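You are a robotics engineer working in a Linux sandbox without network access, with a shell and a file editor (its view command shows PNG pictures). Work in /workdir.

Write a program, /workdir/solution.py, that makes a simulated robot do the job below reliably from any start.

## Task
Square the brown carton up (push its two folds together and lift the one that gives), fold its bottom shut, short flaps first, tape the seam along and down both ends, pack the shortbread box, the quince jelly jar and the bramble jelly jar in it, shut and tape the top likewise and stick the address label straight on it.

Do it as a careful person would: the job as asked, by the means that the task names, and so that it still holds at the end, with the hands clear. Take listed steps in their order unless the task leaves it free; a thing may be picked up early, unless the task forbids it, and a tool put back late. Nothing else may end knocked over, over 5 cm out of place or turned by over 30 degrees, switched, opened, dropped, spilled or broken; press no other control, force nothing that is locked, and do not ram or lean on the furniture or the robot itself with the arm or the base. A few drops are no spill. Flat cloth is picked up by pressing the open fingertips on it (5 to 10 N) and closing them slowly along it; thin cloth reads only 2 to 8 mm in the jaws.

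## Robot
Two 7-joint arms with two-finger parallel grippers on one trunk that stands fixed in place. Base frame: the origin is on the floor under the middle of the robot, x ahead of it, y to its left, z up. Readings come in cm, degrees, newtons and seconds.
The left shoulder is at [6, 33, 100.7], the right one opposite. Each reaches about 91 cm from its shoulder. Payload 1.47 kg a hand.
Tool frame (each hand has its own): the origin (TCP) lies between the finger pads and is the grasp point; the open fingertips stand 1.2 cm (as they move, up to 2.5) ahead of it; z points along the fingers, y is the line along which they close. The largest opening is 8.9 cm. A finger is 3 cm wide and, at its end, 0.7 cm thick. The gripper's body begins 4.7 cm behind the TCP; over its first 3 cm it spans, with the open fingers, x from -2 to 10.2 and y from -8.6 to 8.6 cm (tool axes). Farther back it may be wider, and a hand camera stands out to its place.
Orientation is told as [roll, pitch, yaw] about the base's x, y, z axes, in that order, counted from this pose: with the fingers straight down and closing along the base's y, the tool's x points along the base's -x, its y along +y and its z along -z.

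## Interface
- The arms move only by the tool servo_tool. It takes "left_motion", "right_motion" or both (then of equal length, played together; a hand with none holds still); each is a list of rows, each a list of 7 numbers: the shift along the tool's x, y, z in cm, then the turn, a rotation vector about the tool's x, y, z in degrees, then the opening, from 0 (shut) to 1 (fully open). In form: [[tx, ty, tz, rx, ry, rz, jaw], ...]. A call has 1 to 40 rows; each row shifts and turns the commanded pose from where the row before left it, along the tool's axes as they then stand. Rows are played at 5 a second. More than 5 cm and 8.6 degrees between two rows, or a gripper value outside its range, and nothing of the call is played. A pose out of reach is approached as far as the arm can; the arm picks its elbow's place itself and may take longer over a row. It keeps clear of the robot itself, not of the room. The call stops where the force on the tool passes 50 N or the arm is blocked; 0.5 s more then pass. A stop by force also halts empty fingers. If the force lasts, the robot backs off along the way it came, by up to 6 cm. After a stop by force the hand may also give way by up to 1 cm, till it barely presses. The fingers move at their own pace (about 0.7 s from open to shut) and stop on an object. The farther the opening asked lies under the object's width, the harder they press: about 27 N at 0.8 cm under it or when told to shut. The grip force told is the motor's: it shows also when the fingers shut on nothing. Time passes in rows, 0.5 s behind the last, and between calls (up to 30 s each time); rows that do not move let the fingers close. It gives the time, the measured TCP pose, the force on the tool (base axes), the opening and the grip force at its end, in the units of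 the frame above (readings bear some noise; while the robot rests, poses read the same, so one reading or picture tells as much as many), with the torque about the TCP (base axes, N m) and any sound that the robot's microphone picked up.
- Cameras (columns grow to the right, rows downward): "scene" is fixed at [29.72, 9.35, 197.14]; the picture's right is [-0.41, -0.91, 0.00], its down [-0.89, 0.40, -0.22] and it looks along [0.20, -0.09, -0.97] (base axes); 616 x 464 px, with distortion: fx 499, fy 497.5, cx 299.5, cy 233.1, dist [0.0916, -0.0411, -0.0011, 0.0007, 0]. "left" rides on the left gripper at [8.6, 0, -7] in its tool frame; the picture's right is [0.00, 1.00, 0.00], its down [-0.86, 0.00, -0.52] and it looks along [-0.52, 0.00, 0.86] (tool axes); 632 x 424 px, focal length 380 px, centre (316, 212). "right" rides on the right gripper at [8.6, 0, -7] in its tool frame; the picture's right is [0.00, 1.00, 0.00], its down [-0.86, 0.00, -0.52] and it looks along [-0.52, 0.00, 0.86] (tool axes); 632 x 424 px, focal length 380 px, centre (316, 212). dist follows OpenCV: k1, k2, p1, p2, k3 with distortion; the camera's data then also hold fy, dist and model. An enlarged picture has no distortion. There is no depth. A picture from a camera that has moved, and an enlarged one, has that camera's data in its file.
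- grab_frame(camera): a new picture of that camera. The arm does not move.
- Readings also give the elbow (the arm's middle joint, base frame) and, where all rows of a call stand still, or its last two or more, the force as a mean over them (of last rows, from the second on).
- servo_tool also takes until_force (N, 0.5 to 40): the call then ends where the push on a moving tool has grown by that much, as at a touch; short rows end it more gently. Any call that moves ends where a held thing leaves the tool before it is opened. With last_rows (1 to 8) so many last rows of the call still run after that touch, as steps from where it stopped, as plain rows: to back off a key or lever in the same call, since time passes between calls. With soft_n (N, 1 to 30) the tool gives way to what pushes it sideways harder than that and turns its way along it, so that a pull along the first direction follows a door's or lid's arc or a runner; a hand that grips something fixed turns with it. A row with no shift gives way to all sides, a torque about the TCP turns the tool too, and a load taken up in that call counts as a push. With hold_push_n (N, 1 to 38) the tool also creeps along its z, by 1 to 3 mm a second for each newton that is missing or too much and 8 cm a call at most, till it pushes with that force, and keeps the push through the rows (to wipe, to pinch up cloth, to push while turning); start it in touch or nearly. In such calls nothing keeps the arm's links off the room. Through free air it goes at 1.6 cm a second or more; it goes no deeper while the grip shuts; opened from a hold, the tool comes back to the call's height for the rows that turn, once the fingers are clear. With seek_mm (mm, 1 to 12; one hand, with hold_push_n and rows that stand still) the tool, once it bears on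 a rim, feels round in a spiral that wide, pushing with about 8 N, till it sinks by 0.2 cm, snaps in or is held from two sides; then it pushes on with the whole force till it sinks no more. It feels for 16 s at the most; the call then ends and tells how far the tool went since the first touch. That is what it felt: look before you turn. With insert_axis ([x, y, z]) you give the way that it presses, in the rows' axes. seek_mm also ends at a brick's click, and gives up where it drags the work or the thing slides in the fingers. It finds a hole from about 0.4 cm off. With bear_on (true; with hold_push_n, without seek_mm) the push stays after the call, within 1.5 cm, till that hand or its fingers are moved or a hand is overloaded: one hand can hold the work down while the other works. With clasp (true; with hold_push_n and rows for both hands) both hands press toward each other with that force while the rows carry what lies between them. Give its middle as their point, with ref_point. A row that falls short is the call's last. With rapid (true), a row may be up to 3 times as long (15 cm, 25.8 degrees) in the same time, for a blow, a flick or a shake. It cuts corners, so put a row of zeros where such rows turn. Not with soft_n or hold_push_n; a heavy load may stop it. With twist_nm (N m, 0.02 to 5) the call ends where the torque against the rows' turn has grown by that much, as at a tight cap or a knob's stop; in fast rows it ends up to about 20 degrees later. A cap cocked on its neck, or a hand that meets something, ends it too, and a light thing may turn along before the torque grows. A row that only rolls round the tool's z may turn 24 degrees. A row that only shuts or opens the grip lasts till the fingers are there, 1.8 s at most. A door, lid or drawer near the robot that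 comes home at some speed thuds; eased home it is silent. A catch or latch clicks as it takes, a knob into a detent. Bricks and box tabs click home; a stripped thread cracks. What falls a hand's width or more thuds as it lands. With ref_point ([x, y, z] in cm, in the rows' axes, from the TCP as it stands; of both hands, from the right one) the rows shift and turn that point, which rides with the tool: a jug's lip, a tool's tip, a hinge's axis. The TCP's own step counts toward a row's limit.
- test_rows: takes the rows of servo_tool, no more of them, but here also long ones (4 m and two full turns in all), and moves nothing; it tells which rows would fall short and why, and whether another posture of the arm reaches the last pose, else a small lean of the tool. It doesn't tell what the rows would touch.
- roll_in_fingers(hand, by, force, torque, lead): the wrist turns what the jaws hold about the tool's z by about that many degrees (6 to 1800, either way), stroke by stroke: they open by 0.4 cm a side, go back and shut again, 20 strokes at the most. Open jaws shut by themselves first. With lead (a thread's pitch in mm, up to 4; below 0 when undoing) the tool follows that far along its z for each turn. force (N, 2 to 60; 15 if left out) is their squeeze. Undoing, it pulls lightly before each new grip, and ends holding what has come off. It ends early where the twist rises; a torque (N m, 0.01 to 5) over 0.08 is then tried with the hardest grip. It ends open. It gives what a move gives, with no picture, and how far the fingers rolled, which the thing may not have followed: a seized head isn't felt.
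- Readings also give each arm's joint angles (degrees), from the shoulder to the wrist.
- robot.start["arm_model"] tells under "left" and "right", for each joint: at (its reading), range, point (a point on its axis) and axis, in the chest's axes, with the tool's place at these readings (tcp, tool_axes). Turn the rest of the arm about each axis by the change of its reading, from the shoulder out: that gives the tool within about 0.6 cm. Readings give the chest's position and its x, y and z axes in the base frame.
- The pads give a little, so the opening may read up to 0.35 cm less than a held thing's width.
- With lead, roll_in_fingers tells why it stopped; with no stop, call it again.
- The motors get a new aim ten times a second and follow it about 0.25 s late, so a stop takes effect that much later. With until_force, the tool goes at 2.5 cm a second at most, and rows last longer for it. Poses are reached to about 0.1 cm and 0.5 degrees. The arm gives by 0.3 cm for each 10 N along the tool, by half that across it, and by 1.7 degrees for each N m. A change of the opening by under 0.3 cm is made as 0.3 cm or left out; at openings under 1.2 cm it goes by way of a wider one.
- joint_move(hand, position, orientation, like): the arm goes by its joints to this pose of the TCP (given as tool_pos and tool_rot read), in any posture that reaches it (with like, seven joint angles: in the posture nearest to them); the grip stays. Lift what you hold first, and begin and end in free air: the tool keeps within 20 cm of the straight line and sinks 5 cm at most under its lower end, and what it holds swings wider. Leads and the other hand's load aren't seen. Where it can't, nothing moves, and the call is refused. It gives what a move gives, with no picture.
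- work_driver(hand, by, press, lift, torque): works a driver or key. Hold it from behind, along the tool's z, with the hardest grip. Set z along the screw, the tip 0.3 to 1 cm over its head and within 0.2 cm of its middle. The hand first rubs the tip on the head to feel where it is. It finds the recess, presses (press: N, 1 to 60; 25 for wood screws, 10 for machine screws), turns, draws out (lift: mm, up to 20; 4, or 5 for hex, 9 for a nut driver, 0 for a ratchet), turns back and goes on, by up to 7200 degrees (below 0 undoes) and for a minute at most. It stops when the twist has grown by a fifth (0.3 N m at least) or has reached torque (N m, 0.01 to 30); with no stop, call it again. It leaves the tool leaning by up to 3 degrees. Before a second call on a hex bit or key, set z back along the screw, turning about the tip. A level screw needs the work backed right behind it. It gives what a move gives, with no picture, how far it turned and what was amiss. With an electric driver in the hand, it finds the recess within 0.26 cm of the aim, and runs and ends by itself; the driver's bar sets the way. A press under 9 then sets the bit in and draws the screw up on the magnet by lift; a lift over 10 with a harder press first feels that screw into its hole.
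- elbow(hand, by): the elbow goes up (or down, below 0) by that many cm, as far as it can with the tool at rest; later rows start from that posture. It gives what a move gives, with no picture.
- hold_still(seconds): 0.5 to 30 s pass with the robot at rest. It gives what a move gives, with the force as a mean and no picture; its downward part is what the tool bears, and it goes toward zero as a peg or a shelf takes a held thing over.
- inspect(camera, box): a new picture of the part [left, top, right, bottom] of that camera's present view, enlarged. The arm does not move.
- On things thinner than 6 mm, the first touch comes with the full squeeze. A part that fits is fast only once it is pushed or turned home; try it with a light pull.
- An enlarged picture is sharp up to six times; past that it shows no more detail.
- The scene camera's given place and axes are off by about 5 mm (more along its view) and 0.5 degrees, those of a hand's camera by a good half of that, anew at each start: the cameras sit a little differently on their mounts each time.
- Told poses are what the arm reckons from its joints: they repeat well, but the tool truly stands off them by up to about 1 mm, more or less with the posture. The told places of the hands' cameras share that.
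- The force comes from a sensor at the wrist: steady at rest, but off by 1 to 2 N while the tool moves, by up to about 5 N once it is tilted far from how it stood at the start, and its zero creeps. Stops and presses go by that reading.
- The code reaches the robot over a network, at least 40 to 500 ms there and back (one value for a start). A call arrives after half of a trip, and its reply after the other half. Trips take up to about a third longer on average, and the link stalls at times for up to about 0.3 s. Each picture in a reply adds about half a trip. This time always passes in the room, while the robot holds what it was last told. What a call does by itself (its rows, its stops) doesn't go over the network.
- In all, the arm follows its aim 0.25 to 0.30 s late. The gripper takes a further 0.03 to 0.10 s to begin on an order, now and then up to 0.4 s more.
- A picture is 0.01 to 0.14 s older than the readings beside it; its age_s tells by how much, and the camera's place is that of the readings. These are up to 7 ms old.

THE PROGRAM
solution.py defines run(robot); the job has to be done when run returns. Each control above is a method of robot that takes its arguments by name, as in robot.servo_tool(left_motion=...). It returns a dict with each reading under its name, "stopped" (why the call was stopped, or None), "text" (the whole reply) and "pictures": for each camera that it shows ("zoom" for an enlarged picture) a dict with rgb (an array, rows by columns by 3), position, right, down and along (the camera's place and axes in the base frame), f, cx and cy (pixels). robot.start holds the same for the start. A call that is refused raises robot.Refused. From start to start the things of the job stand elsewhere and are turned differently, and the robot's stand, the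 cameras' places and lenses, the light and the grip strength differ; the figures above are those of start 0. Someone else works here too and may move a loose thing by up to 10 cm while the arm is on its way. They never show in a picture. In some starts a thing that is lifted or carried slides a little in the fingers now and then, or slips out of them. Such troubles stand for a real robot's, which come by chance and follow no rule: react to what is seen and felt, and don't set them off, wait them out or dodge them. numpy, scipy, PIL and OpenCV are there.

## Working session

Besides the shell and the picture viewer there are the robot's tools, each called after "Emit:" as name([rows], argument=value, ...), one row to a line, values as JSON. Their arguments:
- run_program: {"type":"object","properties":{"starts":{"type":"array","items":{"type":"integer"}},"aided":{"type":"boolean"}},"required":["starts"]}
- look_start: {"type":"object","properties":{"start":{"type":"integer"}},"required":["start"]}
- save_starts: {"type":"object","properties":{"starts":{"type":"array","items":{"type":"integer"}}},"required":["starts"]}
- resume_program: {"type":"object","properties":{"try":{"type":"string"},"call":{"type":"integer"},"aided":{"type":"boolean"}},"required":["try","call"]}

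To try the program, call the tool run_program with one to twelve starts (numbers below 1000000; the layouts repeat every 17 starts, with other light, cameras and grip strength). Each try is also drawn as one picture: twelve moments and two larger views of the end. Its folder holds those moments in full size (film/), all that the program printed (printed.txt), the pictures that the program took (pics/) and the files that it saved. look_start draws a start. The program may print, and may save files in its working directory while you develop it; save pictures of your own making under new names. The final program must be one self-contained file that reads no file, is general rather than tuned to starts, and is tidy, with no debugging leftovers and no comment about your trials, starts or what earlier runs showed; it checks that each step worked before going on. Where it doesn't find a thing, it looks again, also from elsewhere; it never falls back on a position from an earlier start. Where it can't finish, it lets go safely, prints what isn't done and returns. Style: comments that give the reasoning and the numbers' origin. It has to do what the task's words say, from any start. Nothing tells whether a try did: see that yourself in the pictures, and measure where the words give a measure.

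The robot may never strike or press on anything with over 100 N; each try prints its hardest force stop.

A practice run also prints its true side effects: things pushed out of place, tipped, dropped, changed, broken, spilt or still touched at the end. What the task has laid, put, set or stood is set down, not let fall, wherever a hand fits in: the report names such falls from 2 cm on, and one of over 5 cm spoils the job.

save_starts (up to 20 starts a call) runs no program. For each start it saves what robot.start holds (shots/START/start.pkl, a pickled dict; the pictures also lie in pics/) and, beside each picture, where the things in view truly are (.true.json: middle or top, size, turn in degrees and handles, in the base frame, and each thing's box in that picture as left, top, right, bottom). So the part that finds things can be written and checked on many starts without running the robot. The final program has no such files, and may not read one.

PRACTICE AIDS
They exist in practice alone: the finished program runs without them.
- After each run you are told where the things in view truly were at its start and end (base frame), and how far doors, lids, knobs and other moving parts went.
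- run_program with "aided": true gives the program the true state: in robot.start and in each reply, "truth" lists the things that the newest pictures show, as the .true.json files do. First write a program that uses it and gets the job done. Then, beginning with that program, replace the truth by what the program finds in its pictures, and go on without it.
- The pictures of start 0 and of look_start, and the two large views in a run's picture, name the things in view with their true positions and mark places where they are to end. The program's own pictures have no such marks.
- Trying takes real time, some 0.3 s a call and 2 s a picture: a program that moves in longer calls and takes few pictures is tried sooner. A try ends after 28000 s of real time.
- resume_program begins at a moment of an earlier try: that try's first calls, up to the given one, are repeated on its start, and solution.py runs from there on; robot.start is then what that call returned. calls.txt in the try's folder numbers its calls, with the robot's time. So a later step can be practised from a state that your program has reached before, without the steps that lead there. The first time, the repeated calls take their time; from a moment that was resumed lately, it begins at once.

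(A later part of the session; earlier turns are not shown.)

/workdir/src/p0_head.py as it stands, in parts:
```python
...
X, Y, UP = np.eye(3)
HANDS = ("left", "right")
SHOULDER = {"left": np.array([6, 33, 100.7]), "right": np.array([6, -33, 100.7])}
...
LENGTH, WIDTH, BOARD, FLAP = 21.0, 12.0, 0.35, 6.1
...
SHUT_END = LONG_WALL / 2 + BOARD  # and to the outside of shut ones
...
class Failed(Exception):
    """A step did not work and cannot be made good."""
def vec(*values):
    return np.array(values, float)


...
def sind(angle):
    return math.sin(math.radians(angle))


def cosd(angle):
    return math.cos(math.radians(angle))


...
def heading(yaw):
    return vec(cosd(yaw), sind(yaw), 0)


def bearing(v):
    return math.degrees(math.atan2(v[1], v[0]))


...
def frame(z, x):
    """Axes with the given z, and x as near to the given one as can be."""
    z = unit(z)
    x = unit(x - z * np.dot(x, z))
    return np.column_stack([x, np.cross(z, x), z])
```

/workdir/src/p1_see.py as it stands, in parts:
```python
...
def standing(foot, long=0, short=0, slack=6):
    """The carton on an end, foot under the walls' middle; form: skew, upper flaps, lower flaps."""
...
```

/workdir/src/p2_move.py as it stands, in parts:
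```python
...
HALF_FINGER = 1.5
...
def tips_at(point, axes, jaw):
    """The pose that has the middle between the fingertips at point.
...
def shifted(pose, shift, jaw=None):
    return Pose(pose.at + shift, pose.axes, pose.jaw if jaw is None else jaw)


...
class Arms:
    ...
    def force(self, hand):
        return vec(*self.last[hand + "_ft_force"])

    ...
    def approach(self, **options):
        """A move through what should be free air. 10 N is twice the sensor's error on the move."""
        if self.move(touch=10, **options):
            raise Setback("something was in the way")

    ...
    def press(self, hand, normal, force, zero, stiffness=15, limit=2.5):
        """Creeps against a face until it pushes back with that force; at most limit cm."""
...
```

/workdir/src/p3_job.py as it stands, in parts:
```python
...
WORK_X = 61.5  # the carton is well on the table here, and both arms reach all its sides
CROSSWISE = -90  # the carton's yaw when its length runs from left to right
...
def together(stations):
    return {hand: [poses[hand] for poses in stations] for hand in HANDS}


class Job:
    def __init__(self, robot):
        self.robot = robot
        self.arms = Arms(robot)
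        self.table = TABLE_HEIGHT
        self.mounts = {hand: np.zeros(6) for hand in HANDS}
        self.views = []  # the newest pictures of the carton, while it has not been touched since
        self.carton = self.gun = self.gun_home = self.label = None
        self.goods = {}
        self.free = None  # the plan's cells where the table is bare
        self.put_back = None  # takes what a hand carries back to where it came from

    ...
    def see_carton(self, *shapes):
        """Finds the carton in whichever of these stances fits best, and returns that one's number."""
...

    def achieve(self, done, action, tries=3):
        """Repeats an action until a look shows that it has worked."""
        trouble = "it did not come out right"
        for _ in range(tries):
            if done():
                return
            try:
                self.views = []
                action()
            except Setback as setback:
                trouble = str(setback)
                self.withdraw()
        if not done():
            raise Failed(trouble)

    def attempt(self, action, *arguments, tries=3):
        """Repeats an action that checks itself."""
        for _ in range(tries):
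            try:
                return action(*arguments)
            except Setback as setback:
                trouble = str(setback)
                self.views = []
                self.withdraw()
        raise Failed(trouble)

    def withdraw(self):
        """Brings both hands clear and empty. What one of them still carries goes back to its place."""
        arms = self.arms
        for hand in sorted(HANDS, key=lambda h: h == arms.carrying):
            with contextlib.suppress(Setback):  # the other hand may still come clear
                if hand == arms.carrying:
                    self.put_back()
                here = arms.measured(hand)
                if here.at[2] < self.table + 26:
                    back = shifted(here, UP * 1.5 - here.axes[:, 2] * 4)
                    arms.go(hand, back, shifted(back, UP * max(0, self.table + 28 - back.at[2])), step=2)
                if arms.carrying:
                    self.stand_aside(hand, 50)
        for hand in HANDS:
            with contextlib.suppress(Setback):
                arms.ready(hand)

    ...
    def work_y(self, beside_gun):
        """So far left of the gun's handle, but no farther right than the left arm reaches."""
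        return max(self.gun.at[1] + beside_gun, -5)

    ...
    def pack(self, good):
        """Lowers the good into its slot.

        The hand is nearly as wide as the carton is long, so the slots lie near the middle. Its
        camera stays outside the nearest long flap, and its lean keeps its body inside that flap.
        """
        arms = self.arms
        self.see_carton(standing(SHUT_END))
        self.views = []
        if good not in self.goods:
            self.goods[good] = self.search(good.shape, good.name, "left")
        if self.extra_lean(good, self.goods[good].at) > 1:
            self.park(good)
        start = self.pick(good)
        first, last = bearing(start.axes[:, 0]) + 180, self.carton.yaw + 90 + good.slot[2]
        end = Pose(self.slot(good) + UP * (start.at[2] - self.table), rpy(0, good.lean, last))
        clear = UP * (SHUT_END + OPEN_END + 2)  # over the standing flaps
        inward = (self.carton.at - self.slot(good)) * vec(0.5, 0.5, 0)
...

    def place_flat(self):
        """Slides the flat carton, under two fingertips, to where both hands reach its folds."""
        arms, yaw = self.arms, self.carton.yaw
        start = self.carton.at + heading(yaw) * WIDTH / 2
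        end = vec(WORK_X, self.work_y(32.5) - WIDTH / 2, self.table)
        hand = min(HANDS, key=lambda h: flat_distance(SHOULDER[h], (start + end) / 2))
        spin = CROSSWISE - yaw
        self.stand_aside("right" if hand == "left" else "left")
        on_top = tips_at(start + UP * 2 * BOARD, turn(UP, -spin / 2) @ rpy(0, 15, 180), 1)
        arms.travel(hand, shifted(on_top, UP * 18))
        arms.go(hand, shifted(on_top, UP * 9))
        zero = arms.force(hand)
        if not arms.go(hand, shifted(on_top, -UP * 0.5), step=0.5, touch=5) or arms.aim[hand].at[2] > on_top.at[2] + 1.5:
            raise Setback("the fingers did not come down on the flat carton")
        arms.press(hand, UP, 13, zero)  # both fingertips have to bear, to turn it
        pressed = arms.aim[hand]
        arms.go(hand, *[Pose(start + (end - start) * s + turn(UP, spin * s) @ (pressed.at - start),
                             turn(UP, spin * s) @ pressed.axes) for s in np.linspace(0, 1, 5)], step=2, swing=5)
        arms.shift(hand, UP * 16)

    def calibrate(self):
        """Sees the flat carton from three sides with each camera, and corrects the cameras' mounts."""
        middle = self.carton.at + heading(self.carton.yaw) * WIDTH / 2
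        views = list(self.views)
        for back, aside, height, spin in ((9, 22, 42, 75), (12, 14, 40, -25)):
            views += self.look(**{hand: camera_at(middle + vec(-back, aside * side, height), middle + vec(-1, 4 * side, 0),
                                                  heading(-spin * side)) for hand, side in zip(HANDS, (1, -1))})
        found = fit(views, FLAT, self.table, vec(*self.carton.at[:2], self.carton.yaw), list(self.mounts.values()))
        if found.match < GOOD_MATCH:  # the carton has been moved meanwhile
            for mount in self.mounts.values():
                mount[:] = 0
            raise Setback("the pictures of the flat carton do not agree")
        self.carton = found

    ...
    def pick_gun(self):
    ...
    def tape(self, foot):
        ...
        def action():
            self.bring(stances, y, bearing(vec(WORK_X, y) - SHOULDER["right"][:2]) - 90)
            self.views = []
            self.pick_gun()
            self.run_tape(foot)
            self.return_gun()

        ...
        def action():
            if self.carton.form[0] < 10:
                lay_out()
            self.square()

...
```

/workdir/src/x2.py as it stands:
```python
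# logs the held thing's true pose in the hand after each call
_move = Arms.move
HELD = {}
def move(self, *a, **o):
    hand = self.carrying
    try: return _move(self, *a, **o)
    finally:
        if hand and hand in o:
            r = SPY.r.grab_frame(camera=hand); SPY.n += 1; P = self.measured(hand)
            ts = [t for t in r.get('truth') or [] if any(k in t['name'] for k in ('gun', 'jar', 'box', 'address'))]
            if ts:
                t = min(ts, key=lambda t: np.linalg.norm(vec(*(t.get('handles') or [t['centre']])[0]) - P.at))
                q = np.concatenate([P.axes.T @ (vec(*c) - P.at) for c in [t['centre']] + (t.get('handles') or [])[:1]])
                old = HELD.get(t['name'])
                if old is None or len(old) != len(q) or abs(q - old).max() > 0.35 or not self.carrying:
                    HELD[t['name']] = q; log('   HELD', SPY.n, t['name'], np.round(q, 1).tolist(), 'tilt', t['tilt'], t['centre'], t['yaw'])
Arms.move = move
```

```bash
cd /workdir && python - <<'EOF'
import re
p='src/p3_job.py'; s=open(p).read()
a=s.index('    def place_flat(self):'); b=s.index('    def calibrate(self):')
s=s[:a]+'''    def place_flat(self):
        """Slides the flat carton, under the fingertips of both hands, to where they reach its folds."""
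        arms, yaw = self.arms, self.carton.yaw
        start = self.carton.at + heading(yaw) * WIDTH / 2
        end = vec(WORK_X, self.work_y(32.5) - WIDTH / 2, self.table)

        def station(share, up):
            """The hands lean toward their shoulders, for reach."""
            poses = {}
            for hand, side in zip(HANDS, (-10, 10)):
                point = start + (end - start) * share + heading(yaw + (CROSSWISE - yaw) * share) * side
                outward = heading(bearing(start - SHOULDER[hand]))
                axes = frame(outward * sind(25) - UP * cosd(25), outward)
                poses[hand] = tips_at(point + UP * (2 * BOARD + up) + axes[:, 0] * HALF_FINGER, axes, 0)
            return poses
        arms.move(**together([station(0, 18), station(0, 9)]))
        arms.approach(**together([station(0, 1)]), step=1)
        depth = {hand: arms.press(hand, UP, 8, arms.force(hand)) - 1 for hand in HANDS}
        way = together([station(share, 0) for share in np.linspace(0, 1, 5)])
        arms.move(**{hand: [shifted(pose, -UP * depth[hand]) for pose in way[hand]] for hand in HANDS}, step=2)
        arms.move(**together([station(1, 16)]))

'''+s[b:]
a=s.index('    def achieve(self'); b=s.index('    def withdraw(self):')
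s=s[:a]+'''    def achieve(self, done, action, tries=3):
        """Repeats an action until a look shows that it has worked."""
        trouble = "it did not come out right"
        for _ in range(tries):
            if self.attempt(done):
                return
            try:
                action()
            except Setback as setback:
                trouble = str(setback)
                self.withdraw()
            self.views = []
        if not self.attempt(done):
            raise Failed(trouble)

    def attempt(self, action, tries=3):
        """Repeats an action that checks itself."""
        for _ in range(tries):
            try:
                return action()
            except Setback as setback:
                trouble = str(setback)
                self.views = []
                self.withdraw()
        raise Failed(trouble)

'''+s[b:]
s=s.replace('''        self.see_carton(standing(SHUT_END))
        self.views = []
        if good not in''','''        self.see_carton(standing(SHUT_END))
        if good not in''')
s=s.replace('''- 90)
            self.views = []
            self.pick_gun()''','''- 90)
            self.pick_gun()''')
open(p,'w').write(s)
EOF
src/mk x2.py
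```

```text
(no output)
```

Emit:
run_program(starts=[0,1,2,3,14,16], aided=true)

```text
start 0: the program ran to its end; ended at 762 s after 353 calls; force stops 0; side effects: none; picture: runs/068_start0/film.png
truly, at the start (base frame, cm): brown carton middle [69.4, 10.8, 74.2], turned -93.0 degrees; shortbread box middle [64.6, 41.2, 76.2], turned -163.0 degrees; brown carton inside top [65.5, 11.0, 80.3], turned -93.0 degrees; quince jelly jar middle [55.6, 31.9, 77.0], turned -65.0 degrees; bramble jelly jar middle [71.6, 27.9, 77.0], turned -4.0 degrees; address label middle [62.9, -43.2, 81.5], turned -75.0 degrees; brown carton back bottom flap middle [61.3, -0.9, 75.0], turned to 0.0 degrees (shut 90.0, open 0.0); brown carton back wall middle [68.9, -1.2, 75.0], turned to 178.0 degrees (shut 90.0, open 0.0); brown carton front bottom flap middle [61.8, 11.1, 74.2], turned to 0.0 degrees (shut 90.0, open 0.0); brown carton left bottom flap middle [62.4, 15.6, 74.8], turned to 0.0 degrees (shut 90.0, open 0.0); red tape gun middle [71.9, -23.8, 76.9], turned 5.0 degrees; brown carton back top flap middle [76.5, -1.5, 75.0], turned to 0.0 degrees (shut 90.0, open 0.0)
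truly, at the end (base frame, cm): brown carton middle [55.4, 4.8, 84.6], turned -90.0 degrees; shortbread box middle [64.6, 41.2, 76.2], turned -163.0 degrees; brown carton inside top [61.5, 4.8, 88.6], turned -90.0 degrees; bramble jelly jar middle [71.6, 27.9, 77.0], turned -4.0 degrees; address label middle [62.9, -43.2, 81.5], turned -75.0 degrees; brown carton left bottom flap middle [61.6, 12.4, 89.0], turned to 86.1 degrees (shut 90.0, open 0.0); brown carton left wall middle [61.6, 15.5, 84.6], turned to 89.9 degrees (shut 90.0, open 0.0); brown carton front bottom flap middle [57.6, 4.8, 91.3], turned to 47.1 degrees (shut 90.0, open 0.0); brown carton back bottom flap middle [65.4, 4.8, 91.2], turned to 49.2 degrees (shut 90.0, open 0.0); brown carton left top flap middle [61.6, 15.5, 77.4], turned to 0.0 degrees (shut 90.0, open 0.0); label stand middle [65.5, -42.5, 77.7], turned -75.0 degrees; brown carton right bottom flap middle [61.5, -2.9, 89.0], turned to 86.0 degrees (shut 90.0, open 0.0); brown carton right wall middle [61.5, -5.9, 84.6], turned to 89.9 degrees (shut 90.0, open 0.0); red tape gun middle [71.8, -23.7, 76.9], turned 5.0 degrees; brown carton back wall middle [67.7, 4.8, 84.6], turned to 90.1 degrees (shut 90.0, open 0.0); brown carton right top flap middle [61.5, -5.9, 77.4], turned to -0.0 degrees (shut 90.0, open 0.0)
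truly, parts that move: brown carton back bottom flap turns from 90 (shut) to 0 (open) degrees: 0 at the start, 0 to 91.5 on the way, 49.2 at the end; brown carton back wall turns from 90 (shut) to 0 (open) degrees: 178 at the start, 45 to 178 on the way, 90.1 at the end; brown carton front bottom flap turns from 90 (shut) to 0 (open) degrees: 0 at the start, 0 to 90.5 on the way, 47.1 at the end; brown carton left bottom flap turns from 90 (shut) to 0 (open) degrees: 0 at the start, 0 to 114.1 on the way, 86.1 at the end; brown carton back top flap turns from 90 (shut) to 0 (open) degrees: 0 at the start, -6.5 to 1.4 on the way, 0.9 at the end; brown carton left wall turns from 90 (shut) to 0 (open) degrees: 2 at the start, 2 to 135 on the way, 89.9 at the end; brown carton left top flap turns from 90 (shut) to 0 (open) degrees: 0 at the start, 0 to 0 on the way, 0 at the end; brown carton front top flap turns from 90 (shut) to 0 (open) degrees: 0 at the start, 0 to 6.4 on the way, 0.2 at the end
Stopped, since the right arm finds no way: it found no way there; nothing moved. Not done: taping the bottom, packing, folding the top, taping the top, sticking the label on.

start 1: the program ran to its end; ended at 1280 s after 610 calls; force stops 1, the hardest at 51 N; side effects: parcel gun is still touched; picture: runs/068_start1/film.png
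truly, at the start (base frame, cm): brown carton middle [61.6, 18.0, 74.2], turned -82.0 degrees; shortbread box middle [65.6, 47.2, 76.2], turned 8.0 degrees; brown carton inside top [57.7, 17.4, 80.3], turned -82.0 degrees; quince jelly jar middle [61.3, 36.7, 77.0], turned 139.0 degrees; bramble jelly jar middle [77.8, 28.8, 77.0], turned 150.0 degrees; address label middle [61.9, -36.2, 81.5], turned -78.0 degrees; brown carton back bottom flap middle [55.7, 5.0, 75.0], turned to 0.0 degrees (shut 90.0, open 0.0); brown carton back wall middle [63.2, 6.1, 75.0], turned to 178.0 degrees (shut 90.0, open 0.0); brown carton front bottom flap middle [54.0, 16.9, 74.2], turned to 0.0 degrees (shut 90.0, open 0.0); brown carton back top flap middle [70.8, 7.1, 75.0], turned to 0.0 degrees (shut 90.0, open 0.0); red tape gun middle [71.9, -18.8, 76.9], turned 5.0 degrees; brown carton left bottom flap middle [53.8, 21.4, 74.8], turned to 0.0 degrees (shut 90.0, open 0.0); label stand middle [64.5, -35.6, 77.7], turned -78.0 degrees; brown carton left wall middle [60.9, 22.4, 74.8], turned to 2.0 degrees (shut 90.0, open 0.0)
truly, at the end (base frame, cm): brown carton middle [70.6, -22.6, 84.6], turned -49.0 degrees; shortbread box middle [65.6, 47.2, 76.2], turned 8.0 degrees; brown carton inside top [75.2, -18.5, 88.6], turned -49.0 degrees; quince jelly jar middle [70.0, 35.6, 77.0], turned 139.0 degrees; bramble jelly jar middle [77.8, 28.8, 77.0], turned 150.0 degrees; address label middle [61.9, -36.2, 81.5], turned -78.0 degrees; red tape gun middle [48.7, -32.8, 106.6], turned -180.0 degrees; brown carton front bottom flap middle [72.9, -20.5, 89.2], turned to 90.3 degrees (shut 90.0, open 0.0); brown carton left bottom flap middle [70.2, -12.8, 88.8], turned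 to 89.9 degrees (shut 90.0, open 0.0); label stand middle [64.5, -35.6, 77.7], turned -78.0 degrees; brown carton right bottom flap middle [80.3, -24.2, 88.8], turned to 89.9 degrees (shut 90.0, open 0.0); brown carton back bottom flap middle [77.6, -16.4, 89.2], turned to 90.2 degrees (shut 90.0, open 0.0); brown carton left wall middle [68.2, -10.5, 84.6], turned to 89.8 degrees (shut 90.0, open 0.0); brown carton front top flap middle [70.2, -22.9, 77.0], turned to -9.5 degrees (shut 90.0, open 0.0); brown carton right wall middle [82.3, -26.5, 84.6], turned to 89.8 degrees (shut 90.0, open 0.0); brown carton back wall middle [79.9, -14.4, 84.6], turned to 90.2 degrees (shut 90.0, open 0.0)
truly, parts that move: brown carton back bottom flap turns from 90 (shut) to 0 (open) degrees: 0 at the start, 0 to 91.7 on the way, 90.2 at the end; brown carton back wall turns from 90 (shut) to 0 (open) degrees: 178 at the start, 45 to 178 on the way, 90.2 at the end; brown carton front bottom flap turns from 90 (shut) to 0 (open) degrees: 0 at the start, 0 to 90.5 on the way, 90.3 at the end; brown carton back top flap turns from 90 (shut) to 0 (open) degrees: 0 at the start, -4.5 to 3.5 on the way, 0.6 at the end; brown carton left bottom flap turns from 90 (shut) to 0 (open) degrees: 0 at the start, 0 to 114.3 on the way, 89.9 at the end; brown carton left wall turns from 90 (shut) to 0 (open) degrees: 2 at the start, 2 to 135 on the way, 89.8 at the end; brown carton left top flap turns from 90 (shut) to 0 (open) degrees: 0 at the start, -0.2 to 0 on the way, -0.2 at the end; brown carton front top flap turns from 90 (shut) to 0 (open) degrees: 0 at the start, -16.4 to 5.3 on the way, -9.5 at the end
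Stopped, since the arm met something or fell short. Not done: taping the bottom, packing, folding the top, taping the top, sticking the label on.

start 2: the program ran to its end; ended at 684 s after 310 calls; force stops 0; side effects: none; picture: runs/068_start2/film.png
truly, at the start (base frame, cm): brown carton middle [59.8, 9.5, 74.2], turned -94.0 degrees; shortbread box middle [62.1, 31.8, 76.2], turned -88.0 degrees; brown carton inside top [55.9, 9.8, 80.3], turned -94.0 degrees; quince jelly jar middle [70.6, 38.7, 77.0], turned -37.0 degrees; bramble jelly jar middle [71.6, 25.7, 77.0], turned 85.0 degrees; address label middle [65.9, -41.1, 81.5], turned -65.0 degrees; brown carton back bottom flap middle [51.3, -1.9, 75.0], turned to 0.0 degrees (shut 90.0, open 0.0); brown carton back wall middle [58.9, -2.4, 75.0], turned to 178.0 degrees (shut 90.0, open 0.0); brown carton left bottom flap middle [52.9, 14.6, 74.8], turned to 0.0 degrees (shut 90.0, open 0.0); brown carton front bottom flap middle [52.2, 10.1, 74.2], turned to 0.0 degrees (shut 90.0, open 0.0); brown carton back top flap middle [66.5, -3.0, 75.0], turned to 0.0 degrees (shut 90.0, open 0.0); brown carton left wall middle [60.2, 14.0, 74.8], turned to 2.0 degrees (shut 90.0, open 0.0)
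truly, at the end (base frame, cm): brown carton middle [56.3, -1.9, 84.6], turned -58.0 degrees; shortbread box middle [59.9, 44.5, 76.2], turned -88.0 degrees; brown carton inside top [61.5, 1.4, 88.6], turned -58.0 degrees; quince jelly jar middle [70.6, 38.7, 77.0], turned -37.0 degrees; bramble jelly jar middle [71.6, 25.7, 77.0], turned 85.0 degrees; address label middle [65.9, -41.1, 81.5], turned -65.0 degrees; brown carton left bottom flap middle [57.5, 7.9, 89.0], turned to 86.0 degrees (shut 90.0, open 0.0); brown carton left wall middle [55.8, 10.5, 84.6], turned to 89.9 degrees (shut 90.0, open 0.0); red tape gun middle [70.4, -29.7, 78.6], turned 30.0 degrees; brown carton back bottom flap middle [64.8, 3.5, 91.2], turned to 48.5 degrees (shut 90.0, open 0.0); brown carton right bottom flap middle [65.6, -5.0, 89.0], turned to 86.0 degrees (shut 90.0, open 0.0); label stand middle [68.4, -40.0, 77.7], turned -65.0 degrees; brown carton front bottom flap middle [58.2, -0.7, 91.3], turned to 46.7 degrees (shut 90.0, open 0.0); brown carton right wall middle [67.3, -7.6, 84.6], turned to 89.9 degrees (shut 90.0, open 0.0); brown carton left top flap middle [55.8, 10.5, 77.4], turned to 0.0 degrees (shut 90.0, open 0.0); brown carton back wall middle [66.8, 4.7, 84.6], turned to 90.1 degrees (shut 90.0, open 0.0)
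truly, parts that move: brown carton back bottom flap turns from 90 (shut) to 0 (open) degrees: 0 at the start, 0 to 91.7 on the way, 48.5 at the end; brown carton back wall turns from 90 (shut) to 0 (open) degrees: 178 at the start, 45 to 178 on the way, 90.1 at the end; brown carton left bottom flap turns from 90 (shut) to 0 (open) degrees: 0 at the start, 0 to 114.3 on the way, 86 at the end; brown carton front bottom flap turns from 90 (shut) to 0 (open) degrees: 0 at the start, 0 to 90.5 on the way, 46.7 at the end; brown carton back top flap turns from 90 (shut) to 0 (open) degrees: 0 at the start, -4.2 to 1.4 on the way, 1.2 at the end; brown carton left wall turns from 90 (shut) to 0 (open) degrees: 2 at the start, 2 to 135 on the way, 89.9 at the end; brown carton left top flap turns from 90 (shut) to 0 (open) degrees: 0 at the start, 0 to 0 on the way, 0 at the end; brown carton front top flap turns from 90 (shut) to 0 (open) degrees: 0 at the start, 0 to 6.1 on the way, 0.3 at the end
Stopped, since the tape gun is not to be seen. Not done: taping the bottom, packing, folding the top, taping the top, sticking the label on.

start 3: the program ran to its end; ended at 741 s after 353 calls; force stops 0; side effects: none; picture: runs/068_start3/film.png
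truly, at the start (base frame, cm): brown carton middle [65.5, 6.9, 74.2], turned -107.0 degrees; shortbread box middle [72.4, 39.2, 76.2], turned 94.0 degrees; brown carton inside top [61.7, 8.0, 80.3], turned -107.0 degrees; quince jelly jar middle [64.6, 28.5, 77.0], turned -107.0 degrees; bramble jelly jar middle [76.4, 27.5, 77.0], turned -69.0 degrees; address label middle [65.5, -38.3, 81.5], turned -100.0 degrees; brown carton right bottom flap middle [53.7, -6.7, 74.4], turned to -0.0 degrees (shut 90.0, open 0.0); brown carton back bottom flap middle [54.6, -2.3, 75.0], turned to 0.0 degrees (shut 90.0, open 0.0); brown carton right wall middle [60.6, -8.9, 74.4], turned to 2.0 degrees (shut 90.0, open 0.0); brown carton back wall middle [61.9, -4.6, 75.0], turned to 178.0 degrees (shut 90.0, open 0.0); brown carton back top flap middle [69.2, -6.8, 75.0], turned to 0.0 degrees (shut 90.0, open 0.0); brown carton front bottom flap middle [58.2, 9.1, 74.2], turned to 0.0 degrees (shut 90.0, open 0.0); red tape gun middle [71.9, -23.8, 76.9], turned 5.0 degrees; label stand middle [68.1, -38.8, 77.7], turned -100.0 degrees; brown carton left bottom flap middle [59.9, 13.3, 74.8], turned to 0.0 degrees (shut 90.0, open 0.0)
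truly, at the end (base frame, cm): brown carton middle [55.4, 4.5, 84.6], turned -91.0 degrees; shortbread box middle [72.4, 39.2, 76.2], turned 94.0 degrees; brown carton inside top [61.6, 4.4, 88.6], turned -91.0 degrees; bramble jelly jar middle [76.4, 27.5, 77.0], turned -69.0 degrees; address label middle [65.5, -38.3, 81.5], turned -100.0 degrees; brown carton left bottom flap middle [61.7, 12.1, 89.0], turned to 86.2 degrees (shut 90.0, open 0.0); brown carton left wall middle [61.7, 15.1, 84.6], turned to 90.1 degrees (shut 90.0, open 0.0); brown carton front bottom flap middle [57.6, 4.5, 91.3], turned to 46.1 degrees (shut 90.0, open 0.0); brown carton back bottom flap middle [65.5, 4.4, 91.2], turned to 48.9 degrees (shut 90.0, open 0.0); label stand middle [68.1, -38.8, 77.7], turned -100.0 degrees; brown carton right bottom flap middle [61.5, -3.2, 89.0], turned to 85.9 degrees (shut 90.0, open 0.0); brown carton right wall middle [61.5, -6.2, 84.6], turned to 90.1 degrees (shut 90.0, open 0.0); brown carton left top flap middle [61.7, 15.1, 77.4], turned to 0.0 degrees (shut 90.0, open 0.0); red tape gun middle [71.7, -23.9, 76.9], turned 5.0 degrees; brown carton back wall middle [67.8, 4.4, 84.6], turned to 89.9 degrees (shut 90.0, open 0.0); brown carton right top flap middle [61.5, -6.2, 77.4], turned to -0.0 degrees (shut 90.0, open 0.0)
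truly, parts that move: brown carton right bottom flap turns from 90 (shut) to 0 (open) degrees: -0 at the start, -0 to 113.7 on the way, 85.9 at the end; brown carton back bottom flap turns from 90 (shut) to 0 (open) degrees: 0 at the start, 0 to 91.5 on the way, 48.9 at the end; brown carton right wall turns from 90 (shut) to 0 (open) degrees: 2 at the start, 2 to 90.1 on the way, 90.1 at the end; brown carton back wall turns from 90 (shut) to 0 (open) degrees: 178 at the start, 45 to 178 on the way, 89.9 at the end; brown carton back top flap turns from 90 (shut) to 0 (open) degrees: 0 at the start, -4.7 to 1.9 on the way, 1 at the end; brown carton front bottom flap turns from 90 (shut) to 0 (open) degrees: 0 at the start, 0 to 90.5 on the way, 46.1 at the end; brown carton left bottom flap turns from 90 (shut) to 0 (open) degrees: 0 at the start, 0 to 114.2 on the way, 86.2 at the end; brown carton left wall turns from 90 (shut) to 0 (open) degrees: 2 at the start, 2 to 135 on the way, 90.1 at the end
Stopped, since the right arm finds no way: it found no way there; nothing moved. Not done: taping the bottom, packing, folding the top, taping the top, sticking the label on.

start 14: the program ran to its end; ended at 738 s after 354 calls; force stops 0; side effects: none; picture: runs/068_start14/film.png
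truly, at the start (base frame, cm): brown carton middle [62.9, -3.2, 74.2], turned -96.0 degrees; shortbread box middle [78.1, 17.1, 76.2], turned 78.0 degrees; brown carton inside top [59.0, -2.8, 80.3], turned -96.0 degrees; quince jelly jar middle [58.7, 18.5, 77.0], turned -88.0 degrees; bramble jelly jar middle [56.5, 30.4, 77.0], turned 97.0 degrees; address label middle [73.0, -49.1, 81.5], turned -88.0 degrees; brown carton back bottom flap middle [54.0, -14.3, 75.0], turned to 0.0 degrees (shut 90.0, open 0.0); brown carton back wall middle [61.6, -15.1, 75.0], turned to 178.0 degrees (shut 90.0, open 0.0); brown carton front bottom flap middle [55.3, -2.3, 74.2], turned to 0.0 degrees (shut 90.0, open 0.0); brown carton left bottom flap middle [56.2, 2.1, 74.8], turned to 0.0 degrees (shut 90.0, open 0.0); brown carton back top flap middle [69.2, -16.0, 75.0], turned to 0.0 degrees (shut 90.0, open 0.0); brown carton left wall middle [63.4, 1.3, 74.8], turned to 2.0 degrees (shut 90.0, open 0.0); brown carton front top flap middle [70.5, -4.0, 74.2], turned to 0.0 degrees (shut 90.0, open 0.0); brown carton left top flap middle [70.6, 0.5, 74.8], turned to 0.0 degrees (shut 90.0, open 0.0)
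truly, at the end (base frame, cm): brown carton middle [55.3, -4.8, 84.6], turned -90.0 degrees; shortbread box middle [73.5, 32.3, 76.2], turned 78.0 degrees; brown carton inside top [61.5, -4.8, 88.6], turned -90.0 degrees; quince jelly jar middle [64.3, 26.3, 77.0], turned -88.0 degrees; bramble jelly jar middle [56.5, 30.4, 77.0], turned 97.0 degrees; address label middle [73.0, -49.1, 81.5], turned -88.0 degrees; brown carton right bottom flap middle [61.5, -12.4, 89.0], turned to 86.2 degrees (shut 90.0, open 0.0); brown carton right wall middle [61.5, -15.5, 84.6], turned to 89.8 degrees (shut 90.0, open 0.0); brown carton front bottom flap middle [57.5, -4.8, 91.3], turned to 46.9 degrees (shut 90.0, open 0.0); brown carton back bottom flap middle [65.3, -4.8, 91.2], turned to 49.0 degrees (shut 90.0, open 0.0); brown carton right top flap middle [61.5, -15.5, 77.4], turned to -0.0 degrees (shut 90.0, open 0.0); brown carton left bottom flap middle [61.4, 2.9, 89.0], turned to 85.9 degrees (shut 90.0, open 0.0); brown carton left wall middle [61.4, 5.9, 84.6], turned to 89.8 degrees (shut 90.0, open 0.0); red tape gun middle [71.8, -33.8, 76.9], turned 5.0 degrees; brown carton back wall middle [67.7, -4.8, 84.6], turned to 90.2 degrees (shut 90.0, open 0.0); brown carton left top flap middle [61.4, 5.9, 77.4], turned to -0.0 degrees (shut 90.0, open 0.0)
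truly, parts that move: brown carton back bottom flap turns from 90 (shut) to 0 (open) degrees: 0 at the start, 0 to 91.4 on the way, 49 at the end; brown carton back wall turns from 90 (shut) to 0 (open) degrees: 178 at the start, 45 to 178 on the way, 90.2 at the end; brown carton front bottom flap turns from 90 (shut) to 0 (open) degrees: 0 at the start, 0 to 90.5 on the way, 46.9 at the end; brown carton left bottom flap turns from 90 (shut) to 0 (open) degrees: 0 at the start, 0 to 113.6 on the way, 85.9 at the end; brown carton back top flap turns from 90 (shut) to 0 (open) degrees: 0 at the start, -2.6 to 1.8 on the way, 1.1 at the end; brown carton left wall turns from 90 (shut) to 0 (open) degrees: 2 at the start, 2 to 135 on the way, 89.8 at the end; brown carton front top flap turns from 90 (shut) to 0 (open) degrees: 0 at the start, 0 to 5.9 on the way, 0.6 at the end; brown carton left top flap turns from 90 (shut) to 0 (open) degrees: 0 at the start, 0 to 0 on the way, -0 at the end
Stopped, since the right arm finds no way: it found no way there; nothing moved. Not done: taping the bottom, packing, folding the top, taping the top, sticking the label on.

start 16: the program ran to its end; ended at 902 s after 383 calls; force stops 0; side effects: none; picture: runs/068_start16/film.png
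truly, at the start (base frame, cm): brown carton middle [64.0, -14.7, 74.2], turned -119.0 degrees; shortbread box middle [64.9, 14.6, 76.2], turned -12.0 degrees; brown carton inside top [60.5, -12.8, 80.3], turned -119.0 degrees; quince jelly jar middle [68.5, 5.4, 77.0], turned -150.0 degrees; bramble jelly jar middle [69.6, 27.0, 77.0], turned -109.0 degrees; address label middle [59.7, -60.7, 81.5], turned -87.0 degrees; brown carton back bottom flap middle [51.5, -21.4, 75.0], turned to 0.0 degrees (shut 90.0, open 0.0); brown carton back wall middle [58.1, -25.2, 75.0], turned to 178.0 degrees (shut 90.0, open 0.0); brown carton front bottom flap middle [57.3, -11.0, 74.2], turned to 0.0 degrees (shut 90.0, open 0.0); brown carton back top flap middle [64.7, -28.9, 75.0], turned to 0.0 degrees (shut 90.0, open 0.0); brown carton left bottom flap middle [59.9, -7.2, 74.8], turned to 0.0 degrees (shut 90.0, open 0.0); brown carton left wall middle [66.2, -10.8, 74.8], turned to 2.0 degrees (shut 90.0, open 0.0); brown carton front top flap middle [70.6, -18.5, 74.2], turned to 0.0 degrees (shut 90.0, open 0.0); brown carton left top flap middle [72.5, -14.3, 74.8], turned to 0.0 degrees (shut 90.0, open 0.0); red tape gun middle [71.9, -43.8, 76.9], turned 5.0 degrees
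truly, at the end (base frame, cm): brown carton middle [55.0, -4.9, 84.6], turned -90.0 degrees; shortbread box middle [60.3, 34.1, 76.2], turned -12.0 degrees; brown carton inside top [61.2, -4.9, 88.6], turned -90.0 degrees; quince jelly jar middle [69.9, 11.6, 77.0], turned -150.0 degrees; bramble jelly jar middle [69.6, 27.0, 77.0], turned -109.0 degrees; address label middle [59.7, -60.7, 81.5], turned -87.0 degrees; brown carton right bottom flap middle [61.1, -12.5, 89.1], turned to 85.7 degrees (shut 90.0, open 0.0); brown carton right wall middle [61.1, -15.6, 84.6], turned to 90.2 degrees (shut 90.0, open 0.0); brown carton front bottom flap middle [55.2, -4.9, 92.3], turned to 2.8 degrees (shut 90.0, open 0.0); brown carton back bottom flap middle [65.1, -4.9, 91.3], turned to 48.1 degrees (shut 90.0, open 0.0); brown carton right top flap middle [61.1, -15.6, 77.4], turned to 0.6 degrees (shut 90.0, open 0.0); brown carton left bottom flap middle [61.3, 2.7, 89.0], turned to 86.2 degrees (shut 90.0, open 0.0); brown carton left wall middle [61.3, 5.8, 84.6], turned to 90.2 degrees (shut 90.0, open 0.0); brown carton back wall middle [67.4, -4.9, 84.6], turned to 89.8 degrees (shut 90.0, open 0.0); red tape gun middle [71.8, -43.8, 76.9], turned 4.0 degrees; brown carton left top flap middle [61.3, 5.8, 77.4], turned to -0.4 degrees (shut 90.0, open 0.0)
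truly, parts that move: brown carton back bottom flap turns from 90 (shut) to 0 (open) degrees: 0 at the start, 0 to 91.3 on the way, 48.1 at the end; brown carton back wall turns from 90 (shut) to 0 (open) degrees: 178 at the start, 45 to 178 on the way, 89.8 at the end; brown carton front bottom flap turns from 90 (shut) to 0 (open) degrees: 0 at the start, 0 to 17 on the way, 2.8 at the end; brown carton back top flap turns from 90 (shut) to 0 (open) degrees: 0 at the start, -5.4 to 3 on the way, 1.1 at the end; brown carton left bottom flap turns from 90 (shut) to 0 (open) degrees: 0 at the start, 0 to 114 on the way, 86.2 at the end; brown carton left wall turns from 90 (shut) to 0 (open) degrees: 2 at the start, 2 to 135 on the way, 90.2 at the end; brown carton front top flap turns from 90 (shut) to 0 (open) degrees: 0 at the start, -1.5 to 1.1 on the way, 0.5 at the end; brown carton left top flap turns from 90 (shut) to 0 (open) degrees: 0 at the start, -0.5 to 0.1 on the way, -0.4 at the end
Stopped, since the right arm finds no way: it found no way there; nothing moved. Not done: taping the bottom, packing, folding the top, taping the top, sticking the label on.
```

```bash
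cd /workdir && R="HELD|!!|REFUSED|leant|reach|blocked|limit|thud|====="; for s in 0 1 2; do echo "## $s"; src/lg 068:$s "$R" | cut -c1-200; done
```

```text
## 0
===== 0 finding the things call 0
   HELD 21 quince jelly jar [-0.1, -0.0, 3.7] tilt 1 [56.9, 49.0, 85.0] -65.0
===== 1 squaring the carton call 28
===== 2 folding the bottom call 94
===== 3 taping the bottom call 152
   HELD 181 red tape gun [-6.7, 1.7, 0.2, 2.7, -0.0, 0.3] tilt 0 [71.8, -23.7, 100.9] 5.0
184 REFUSED joint_move ['run_tape:1306', 'action:1390'] it found no way there; nothing moved
!!  Setback the right arm finds no way: it found no way there; nothing moved ['achieve:727', 'action:1390', 'run_tape:1306', 'travel:561']
249 REFUSED joint_move ['run_tape:1306', 'action:1390'] it found no way there; nothing moved
!!  Setback the right arm finds no way: it found no way there; nothing moved ['achieve:727', 'action:1390', 'run_tape:1306', 'travel:561']
314 REFUSED joint_move ['run_tape:1306', 'action:1390'] it found no way there; nothing moved
!!  Setback the right arm finds no way: it found no way there; nothing moved ['achieve:727', 'action:1390', 'run_tape:1306', 'travel:561']
!!  Failed the right arm finds no way: it found no way there; nothing moved ['g:1588', '<lambda>:1499', 'tape:1396', 'achieve:733']
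===== end 353
## 1
===== 0 finding the things call 0
   HELD 23 quince jelly jar [-0.6, -0.1, 3.6] tilt 1 [70.0, 35.6, 79.0] 139.0
===== 1 squaring the carton call 30
===== 2 folding the bottom call 92
===== 3 taping the bottom call 151
   HELD 180 red tape gun [-6.6, 1.8, 0.2, 2.8, -0.0, 0.3] tilt 0 [71.8, -18.7, 100.8] 5.0
231 [520] run_tape:1336 R 48.9,23.4,106.6 F 2,-0,4 w2.2 right hand out of reach, approached as far as the arm can: row 20 (row 20: the arm would meet the robot's body; short by 0.4 cm and 1.0 degrees)
232 [522] run_tape:1336 R 48.0,24.7,104.8 F 2,-0,5 w2.3 right hand out of reach, approached as far as the arm can: row 5 (row 5: the arm would meet the robot's body; short by 0.7 cm and 2.0 degrees)
233 [525] run_tape:1336 R 46.3,27.1,101.3 F 3,-1,2 w2.4 right hand out of reach, approached as far as the arm can: row 8 (row 8: the arm would meet the robot's body; short by 0.5 cm and 1.0 degrees)
   HELD 234 red tape gun [-6.3, 2.2, 0.2, 3.0, -0.1, 0.2] tilt 90 [50.3, 21.8, 100.6] -55.0
!!  Setback the arm met something or fell short ['roll:1288', 'go:526', 'move:1603', 'move:516']
236 [529] return_gun:1253 R 46.3,27.1,102.7 F 2,-1,-3 w2.2 right hand out of reach, approached as far as the arm can: row 1 (row 1: the arm would meet the robot's body; short by 2.0 cm and 0.0 degrees
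   HELD 238 red tape gun [-6.4, 2.0, 0.1, 2.9, 0.3, 0.2] tilt 90 [50.2, 21.9, 118.9] -55.0
   HELD 334 red tape gun [-6.6, 1.8, 0.2, 2.7, -0.0, 0.2] tilt 90 [76.8, -15.3, 91.3] 125.0
352 [785] run_tape:1336 R 49.4,22.5,107.6 F 3,-1,1 w2.2 right hand out of reach, approached as far as the arm can: row 18 (row 18: the arm would meet the robot's body; short by 0.5 cm and 1.0 degrees)
353 [787] run_tape:1336 R 49.0,22.9,107.2 F 3,-0,4 w2.2 right hand out of reach, approached as far as the arm can: row 2 (row 2: the arm would meet the robot's body; short by 0.5 cm and 1.0 degrees)
354 [790] run_tape:1336 R 46.8,26.2,102.5 F 3,-1,1 w2.3 right hand out of reach, approached as far as the arm can: row 10 (row 10: the arm would meet the robot's body; short by 0.6 cm and 2.0 degrees)
!!  Setback the arm met something or fell short ['roll:1288', 'go:526', 'move:1603', 'move:516']
473 [1047] run_tape:1336 R 48.0,24.7,104.8 F 2,-1,2 w2.2 right hand out of reach, approached as far as the arm can: row 24 (row 24: the arm would meet the robot's body; short by 0.7 cm and 2.0 degrees
474 [1050] run_tape:1336 R 45.9,27.8,100.5 F 3,-2,0 w2.3 right hand out of reach, approached as far as the arm can: row 9 (row 9: the arm would meet the robot's body; short by 0.6 cm and 2.0 degrees)
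507 [1090] run_tape:1354 R 43.4,31.0,93.4 F -0,4,-7 w2.2 right hand out of reach, approached as far as the arm can: row 3 (row 3: the arm would meet the robot's body; short by 0.4 cm and 1.0 degrees)
508 [1091] run_tape:1354 R 43.4,31.0,93.4 F -0,4,-7 w2.2 right hand out of reach, approached as far as the arm can: row 1 (row 1: the arm would meet the robot's body; short by 0.6 cm and 0.0 degrees)
509 [1092] run_tape:1354 R 43.4,31.0,93.4 F -0,4,-7 w2.2 right hand out of reach, approached as far as the arm can: row 1 (row 1: the arm would meet the robot's body; short by 0.6 cm and 0.0 degrees)
!!  Setback the arm met something or fell short ['roll:1288', 'go:526', 'move:1603', 'move:516']
513 [1100] return_gun:1253 R 43.9,30.6,93.3 F 3,-1,-7 w2.2 right hand out of reach, approached as far as the arm can: row 1 (row 1: the arm would meet the robot's body; short by 3.8 cm and 0.0 degrees
514 [1101] return_gun:1253 R 43.9,30.6,93.3 F 3,-2,-7 w2.2 right hand out of reach, approached as far as the arm can: row 1 (row 1: the arm would meet the robot's body; short by 3.8 cm and 1.0 degrees
515 [1102] return_gun:1253 R 43.9,30.6,93.3 F 3,-2,-7 w2.2 right hand out of reach, approached as far as the arm can: row 1 (row 1: the arm would meet the robot's body; short by 3.8 cm and 1.0 degrees
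518 REFUSED joint_move ['withdraw:761', 'wd:1567'] it found no way there; nothing moved
519 REFUSED joint_move ['see_carton:681', 'see:1556'] it found no way there; nothing moved
!!  Setback the right arm finds no way: it found no way there; nothing moved ['see_carton:681', 'look:644', 'ready:570', 'travel:561']
521 [1109] return_gun:1253 R 43.9,30.6,93.3 F 3,-2,-7 w2.2 right hand out of reach, approached as far as the arm can: row 1 (row 1: the arm would meet the robot's body; short by 3.8 cm and 0.0 degrees
522 [1110] return_gun:1253 R 43.9,30.6,93.3 F 3,-1,-7 w2.2 right hand out of reach, approached as far as the arm can: row 1 (row 1: the arm would meet the robot's body; short by 3.8 cm and 0.0 degrees
523 [1111] return_gun:1253 R 43.9,30.6,93.3 F 3,-1,-7 w2.2 right hand out of reach, approached as far as the arm can: row 1 (row 1: the arm would meet the robot's body; short by 3.8 cm and 0.0 degrees
526 REFUSED joint_move ['withdraw:761', 'wd:1567'] it found no way there; nothing moved
544 [1155] carry:1110 L 59.6,7.1,104.9 F -1,-1,0 w3.5 R 72.3,-32.2,104.9 F 2,-1,-5 w2.2 right hand out of reach, approached as far as the arm can: row 11 (row 11: the arm is stretched; short by 1.8 cm
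545 [1157] carry:1110 L 60.0,4.9,104.8 F -0,-1,0 w3.5 R 72.4,-32.1,104.8 F 2,-1,-5 w2.2 right hand out of reach, approached as far as the arm can: row 1 (row 1: the arm is stretched; short by 3.4 cm a
546 [1158] carry:1110 L 60.2,3.8,104.8 F -0,-1,0 w3.5 R 72.5,-32.1,104.8 F 2,-1,-5 w2.2 right hand out of reach, approached as far as the arm can: row 1 (row 1: the arm is stretched; short by 2.5 cm a
!!  Setback the arm met something or fell short ['<lambda>:1102', 'carry:1110', 'move:1603', 'move:516']
549 [1163] return_gun:1253 R 72.4,-32.1,105.0 F 2,-1,-4 w2.2 right hand out of reach, approached as far as the arm can: row 1 (row 1: the arm is stretched; short by 3.5 cm and 0.0 degrees)
550 [1164] return_gun:1253 R 72.3,-32.2,105.3 F 2,-1,-5 w2.2 right hand out of reach, approached as far as the arm can: row 1 (row 1: the arm is stretched; short by 3.4 cm and 0.0 degrees)
551 [1166] return_gun:1253 R 72.1,-32.1,106.3 F 2,-1,-4 w2.2 right hand out of reach, approached as far as the arm can: row 1 (row 1: the arm is stretched; short by 2.4 cm and 1.0 degrees)
564 [1191] carry:1110 L 59.5,7.1,105.0 F -0,-2,0 w3.5 R 72.3,-32.2,104.8 F 2,-1,-5 w2.2 right hand out of reach, approached as far as the arm can: row 11 (row 11: the arm is stretched; short by 1.9 cm
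565 [1192] carry:1110 L 59.9,4.9,104.8 F -0,-1,0 w3.5 R 72.3,-32.1,104.7 F 2,-1,-4 w2.2 right hand out of reach, approached as far as the arm can: row 1 (row 1: the arm is stretched; short by 3.4 cm a
566 [1194] carry:1110 L 60.2,3.8,104.7 F -0,-1,0 w3.5 R 72.5,-32.2,104.7 F 2,-1,-5 w2.2 right hand out of reach, approached as far as the arm can: row 1 (row 1: the arm is stretched; short by 2.5 cm a
!!  Setback the arm met something or fell short ['<lambda>:1102', 'carry:1110', 'move:1603', 'move:516']
569 [1199] return_gun:1253 R 72.3,-32.2,104.9 F 2,-1,-5 w2.2 right hand out of reach, approached as far as the arm can: row 1 (row 1: the arm is stretched; short by 3.6 cm and 0.0 degrees)
570 [1200] return_gun:1253 R 72.2,-32.2,105.2 F 2,-1,-4 w2.2 right hand out of reach, approached as far as the arm can: row 1 (row 1: the arm is stretched; short by 3.5 cm and 0.0 degrees)
571 [1201] return_gun:1253 R 72.2,-32.2,105.5 F 2,-1,-4 w2.2 right hand out of reach, approached as far as the arm can: row 1 (row 1: the arm is stretched; short by 3.2 cm and 0.0 degrees)
584 [1227] carry:1110 L 59.5,7.1,105.0 F -1,-1,0 w3.5 R 72.3,-32.2,104.7 F 2,-1,-4 w2.2 right hand out of reach, approached as far as the arm can: row 11 (row 11: the arm is stretched; short by 1.9 cm
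585 [1228] carry:1110 L 59.9,4.9,104.8 F -0,-1,0 w3.5 R 72.3,-32.2,104.6 F 2,-0,-5 w2.2 right hand out of reach, approached as far as the arm can: row 1 (row 1: the arm is stretched; short by 3.4 cm a
586 [1230] carry:1110 L 60.1,3.8,104.8 F -0,-1,0 w3.5 R 72.5,-32.2,104.6 F 2,-0,-4 w2.2 right hand out of reach, approached as far as the arm can: row 1 (row 1: the arm is stretched; short by 2.5 cm a
!!  Setback the arm met something or fell short ['<lambda>:1102', 'carry:1110', 'move:1603', 'move:516']
589 [1235] return_gun:1253 R 72.3,-32.2,104.9 F 2,-1,-4 w2.2 right hand out of reach, approached as far as the arm can: row 1 (row 1: the arm is stretched; short by 3.6 cm and 0.0 degrees)
590 [1236] return_gun:1253 R 72.2,-32.3,105.2 F 2,-1,-4 w2.2 right hand out of reach, approached as far as the arm can: row 1 (row 1: the arm is stretched; short by 3.5 cm and 0.0 degrees)
591 [1238] return_gun:1253 R 72.2,-32.3,105.4 F 2,-1,-4 w2.2 right hand out of reach, approached as far as the arm can: row 1 (row 1: the arm is stretched; short by 3.3 cm and 0.0 degrees)
!!  Failed the arm met something or fell short ['attempt:739', 'done:1394', 'bring:1102', 'achieve:733']
607 [1273] return_gun:1258 R 66.8,-19.7,91.5 F -2,-2,4 w2.2 stopped in row 9 (right hand): the force on the tool passed its limit at 51 N (the readings are from after the stop); the commanded pose is 
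   HELD 608 red tape gun [-6.3, 1.7, -0.6, 3.0, -0.0, 0.1] tilt 10 [72.8, -17.4, 92.8] 5.0
===== end 610
## 2
===== 0 finding the things call 0
   HELD 23 shortbread box [-0.4, -0.1, 2.9] tilt 0 [60.0, 44.4, 78.2] -88.0
===== 1 squaring the carton call 33
===== 2 folding the bottom call 96
===== 3 taping the bottom call 155
   HELD 184 red tape gun [-6.7, 1.7, 0.3, 2.7, -0.0, 0.2] tilt 1 [71.8, -23.8, 100.7] 5.0
   HELD 186 red tape gun [-6.4, 1.6, 4.2, 1.1, -0.0, -1.3] tilt 37 [53.6, -31.8, 104.7] 179.0
187 REFUSED joint_move ['run_tape:1306', 'action:1390'] it found no way there; nothing moved
!!  Setback the right arm finds no way: it found no way there; nothing moved ['achieve:727', 'action:1390', 'run_tape:1306', 'travel:561']
   HELD 192 red tape gun [-6.8, 1.8, 2.6, 1.9, 0.0, -0.6] tilt 19 [72.0, -23.8, 81.5] 5.0
   HELD 194 red tape gun [-6.7, 1.8, 0.5, 2.7, 0.0, 0.5] tilt 0 [72.0, -23.7, 76.9] 5.0
   HELD 249 address label [0.6, -15.1, 13.6] tilt 0 [65.9, -41.1, 81.5] -65.0
!!  Dropped the right hand lost what it held ['go:526', 'move:1603', 'move:503', 'note:468']
!!  Failed the tape gun is not to be seen ['achieve:727', 'action:1389', 'pick_gun:1232', 'search:669']
===== end 310
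```

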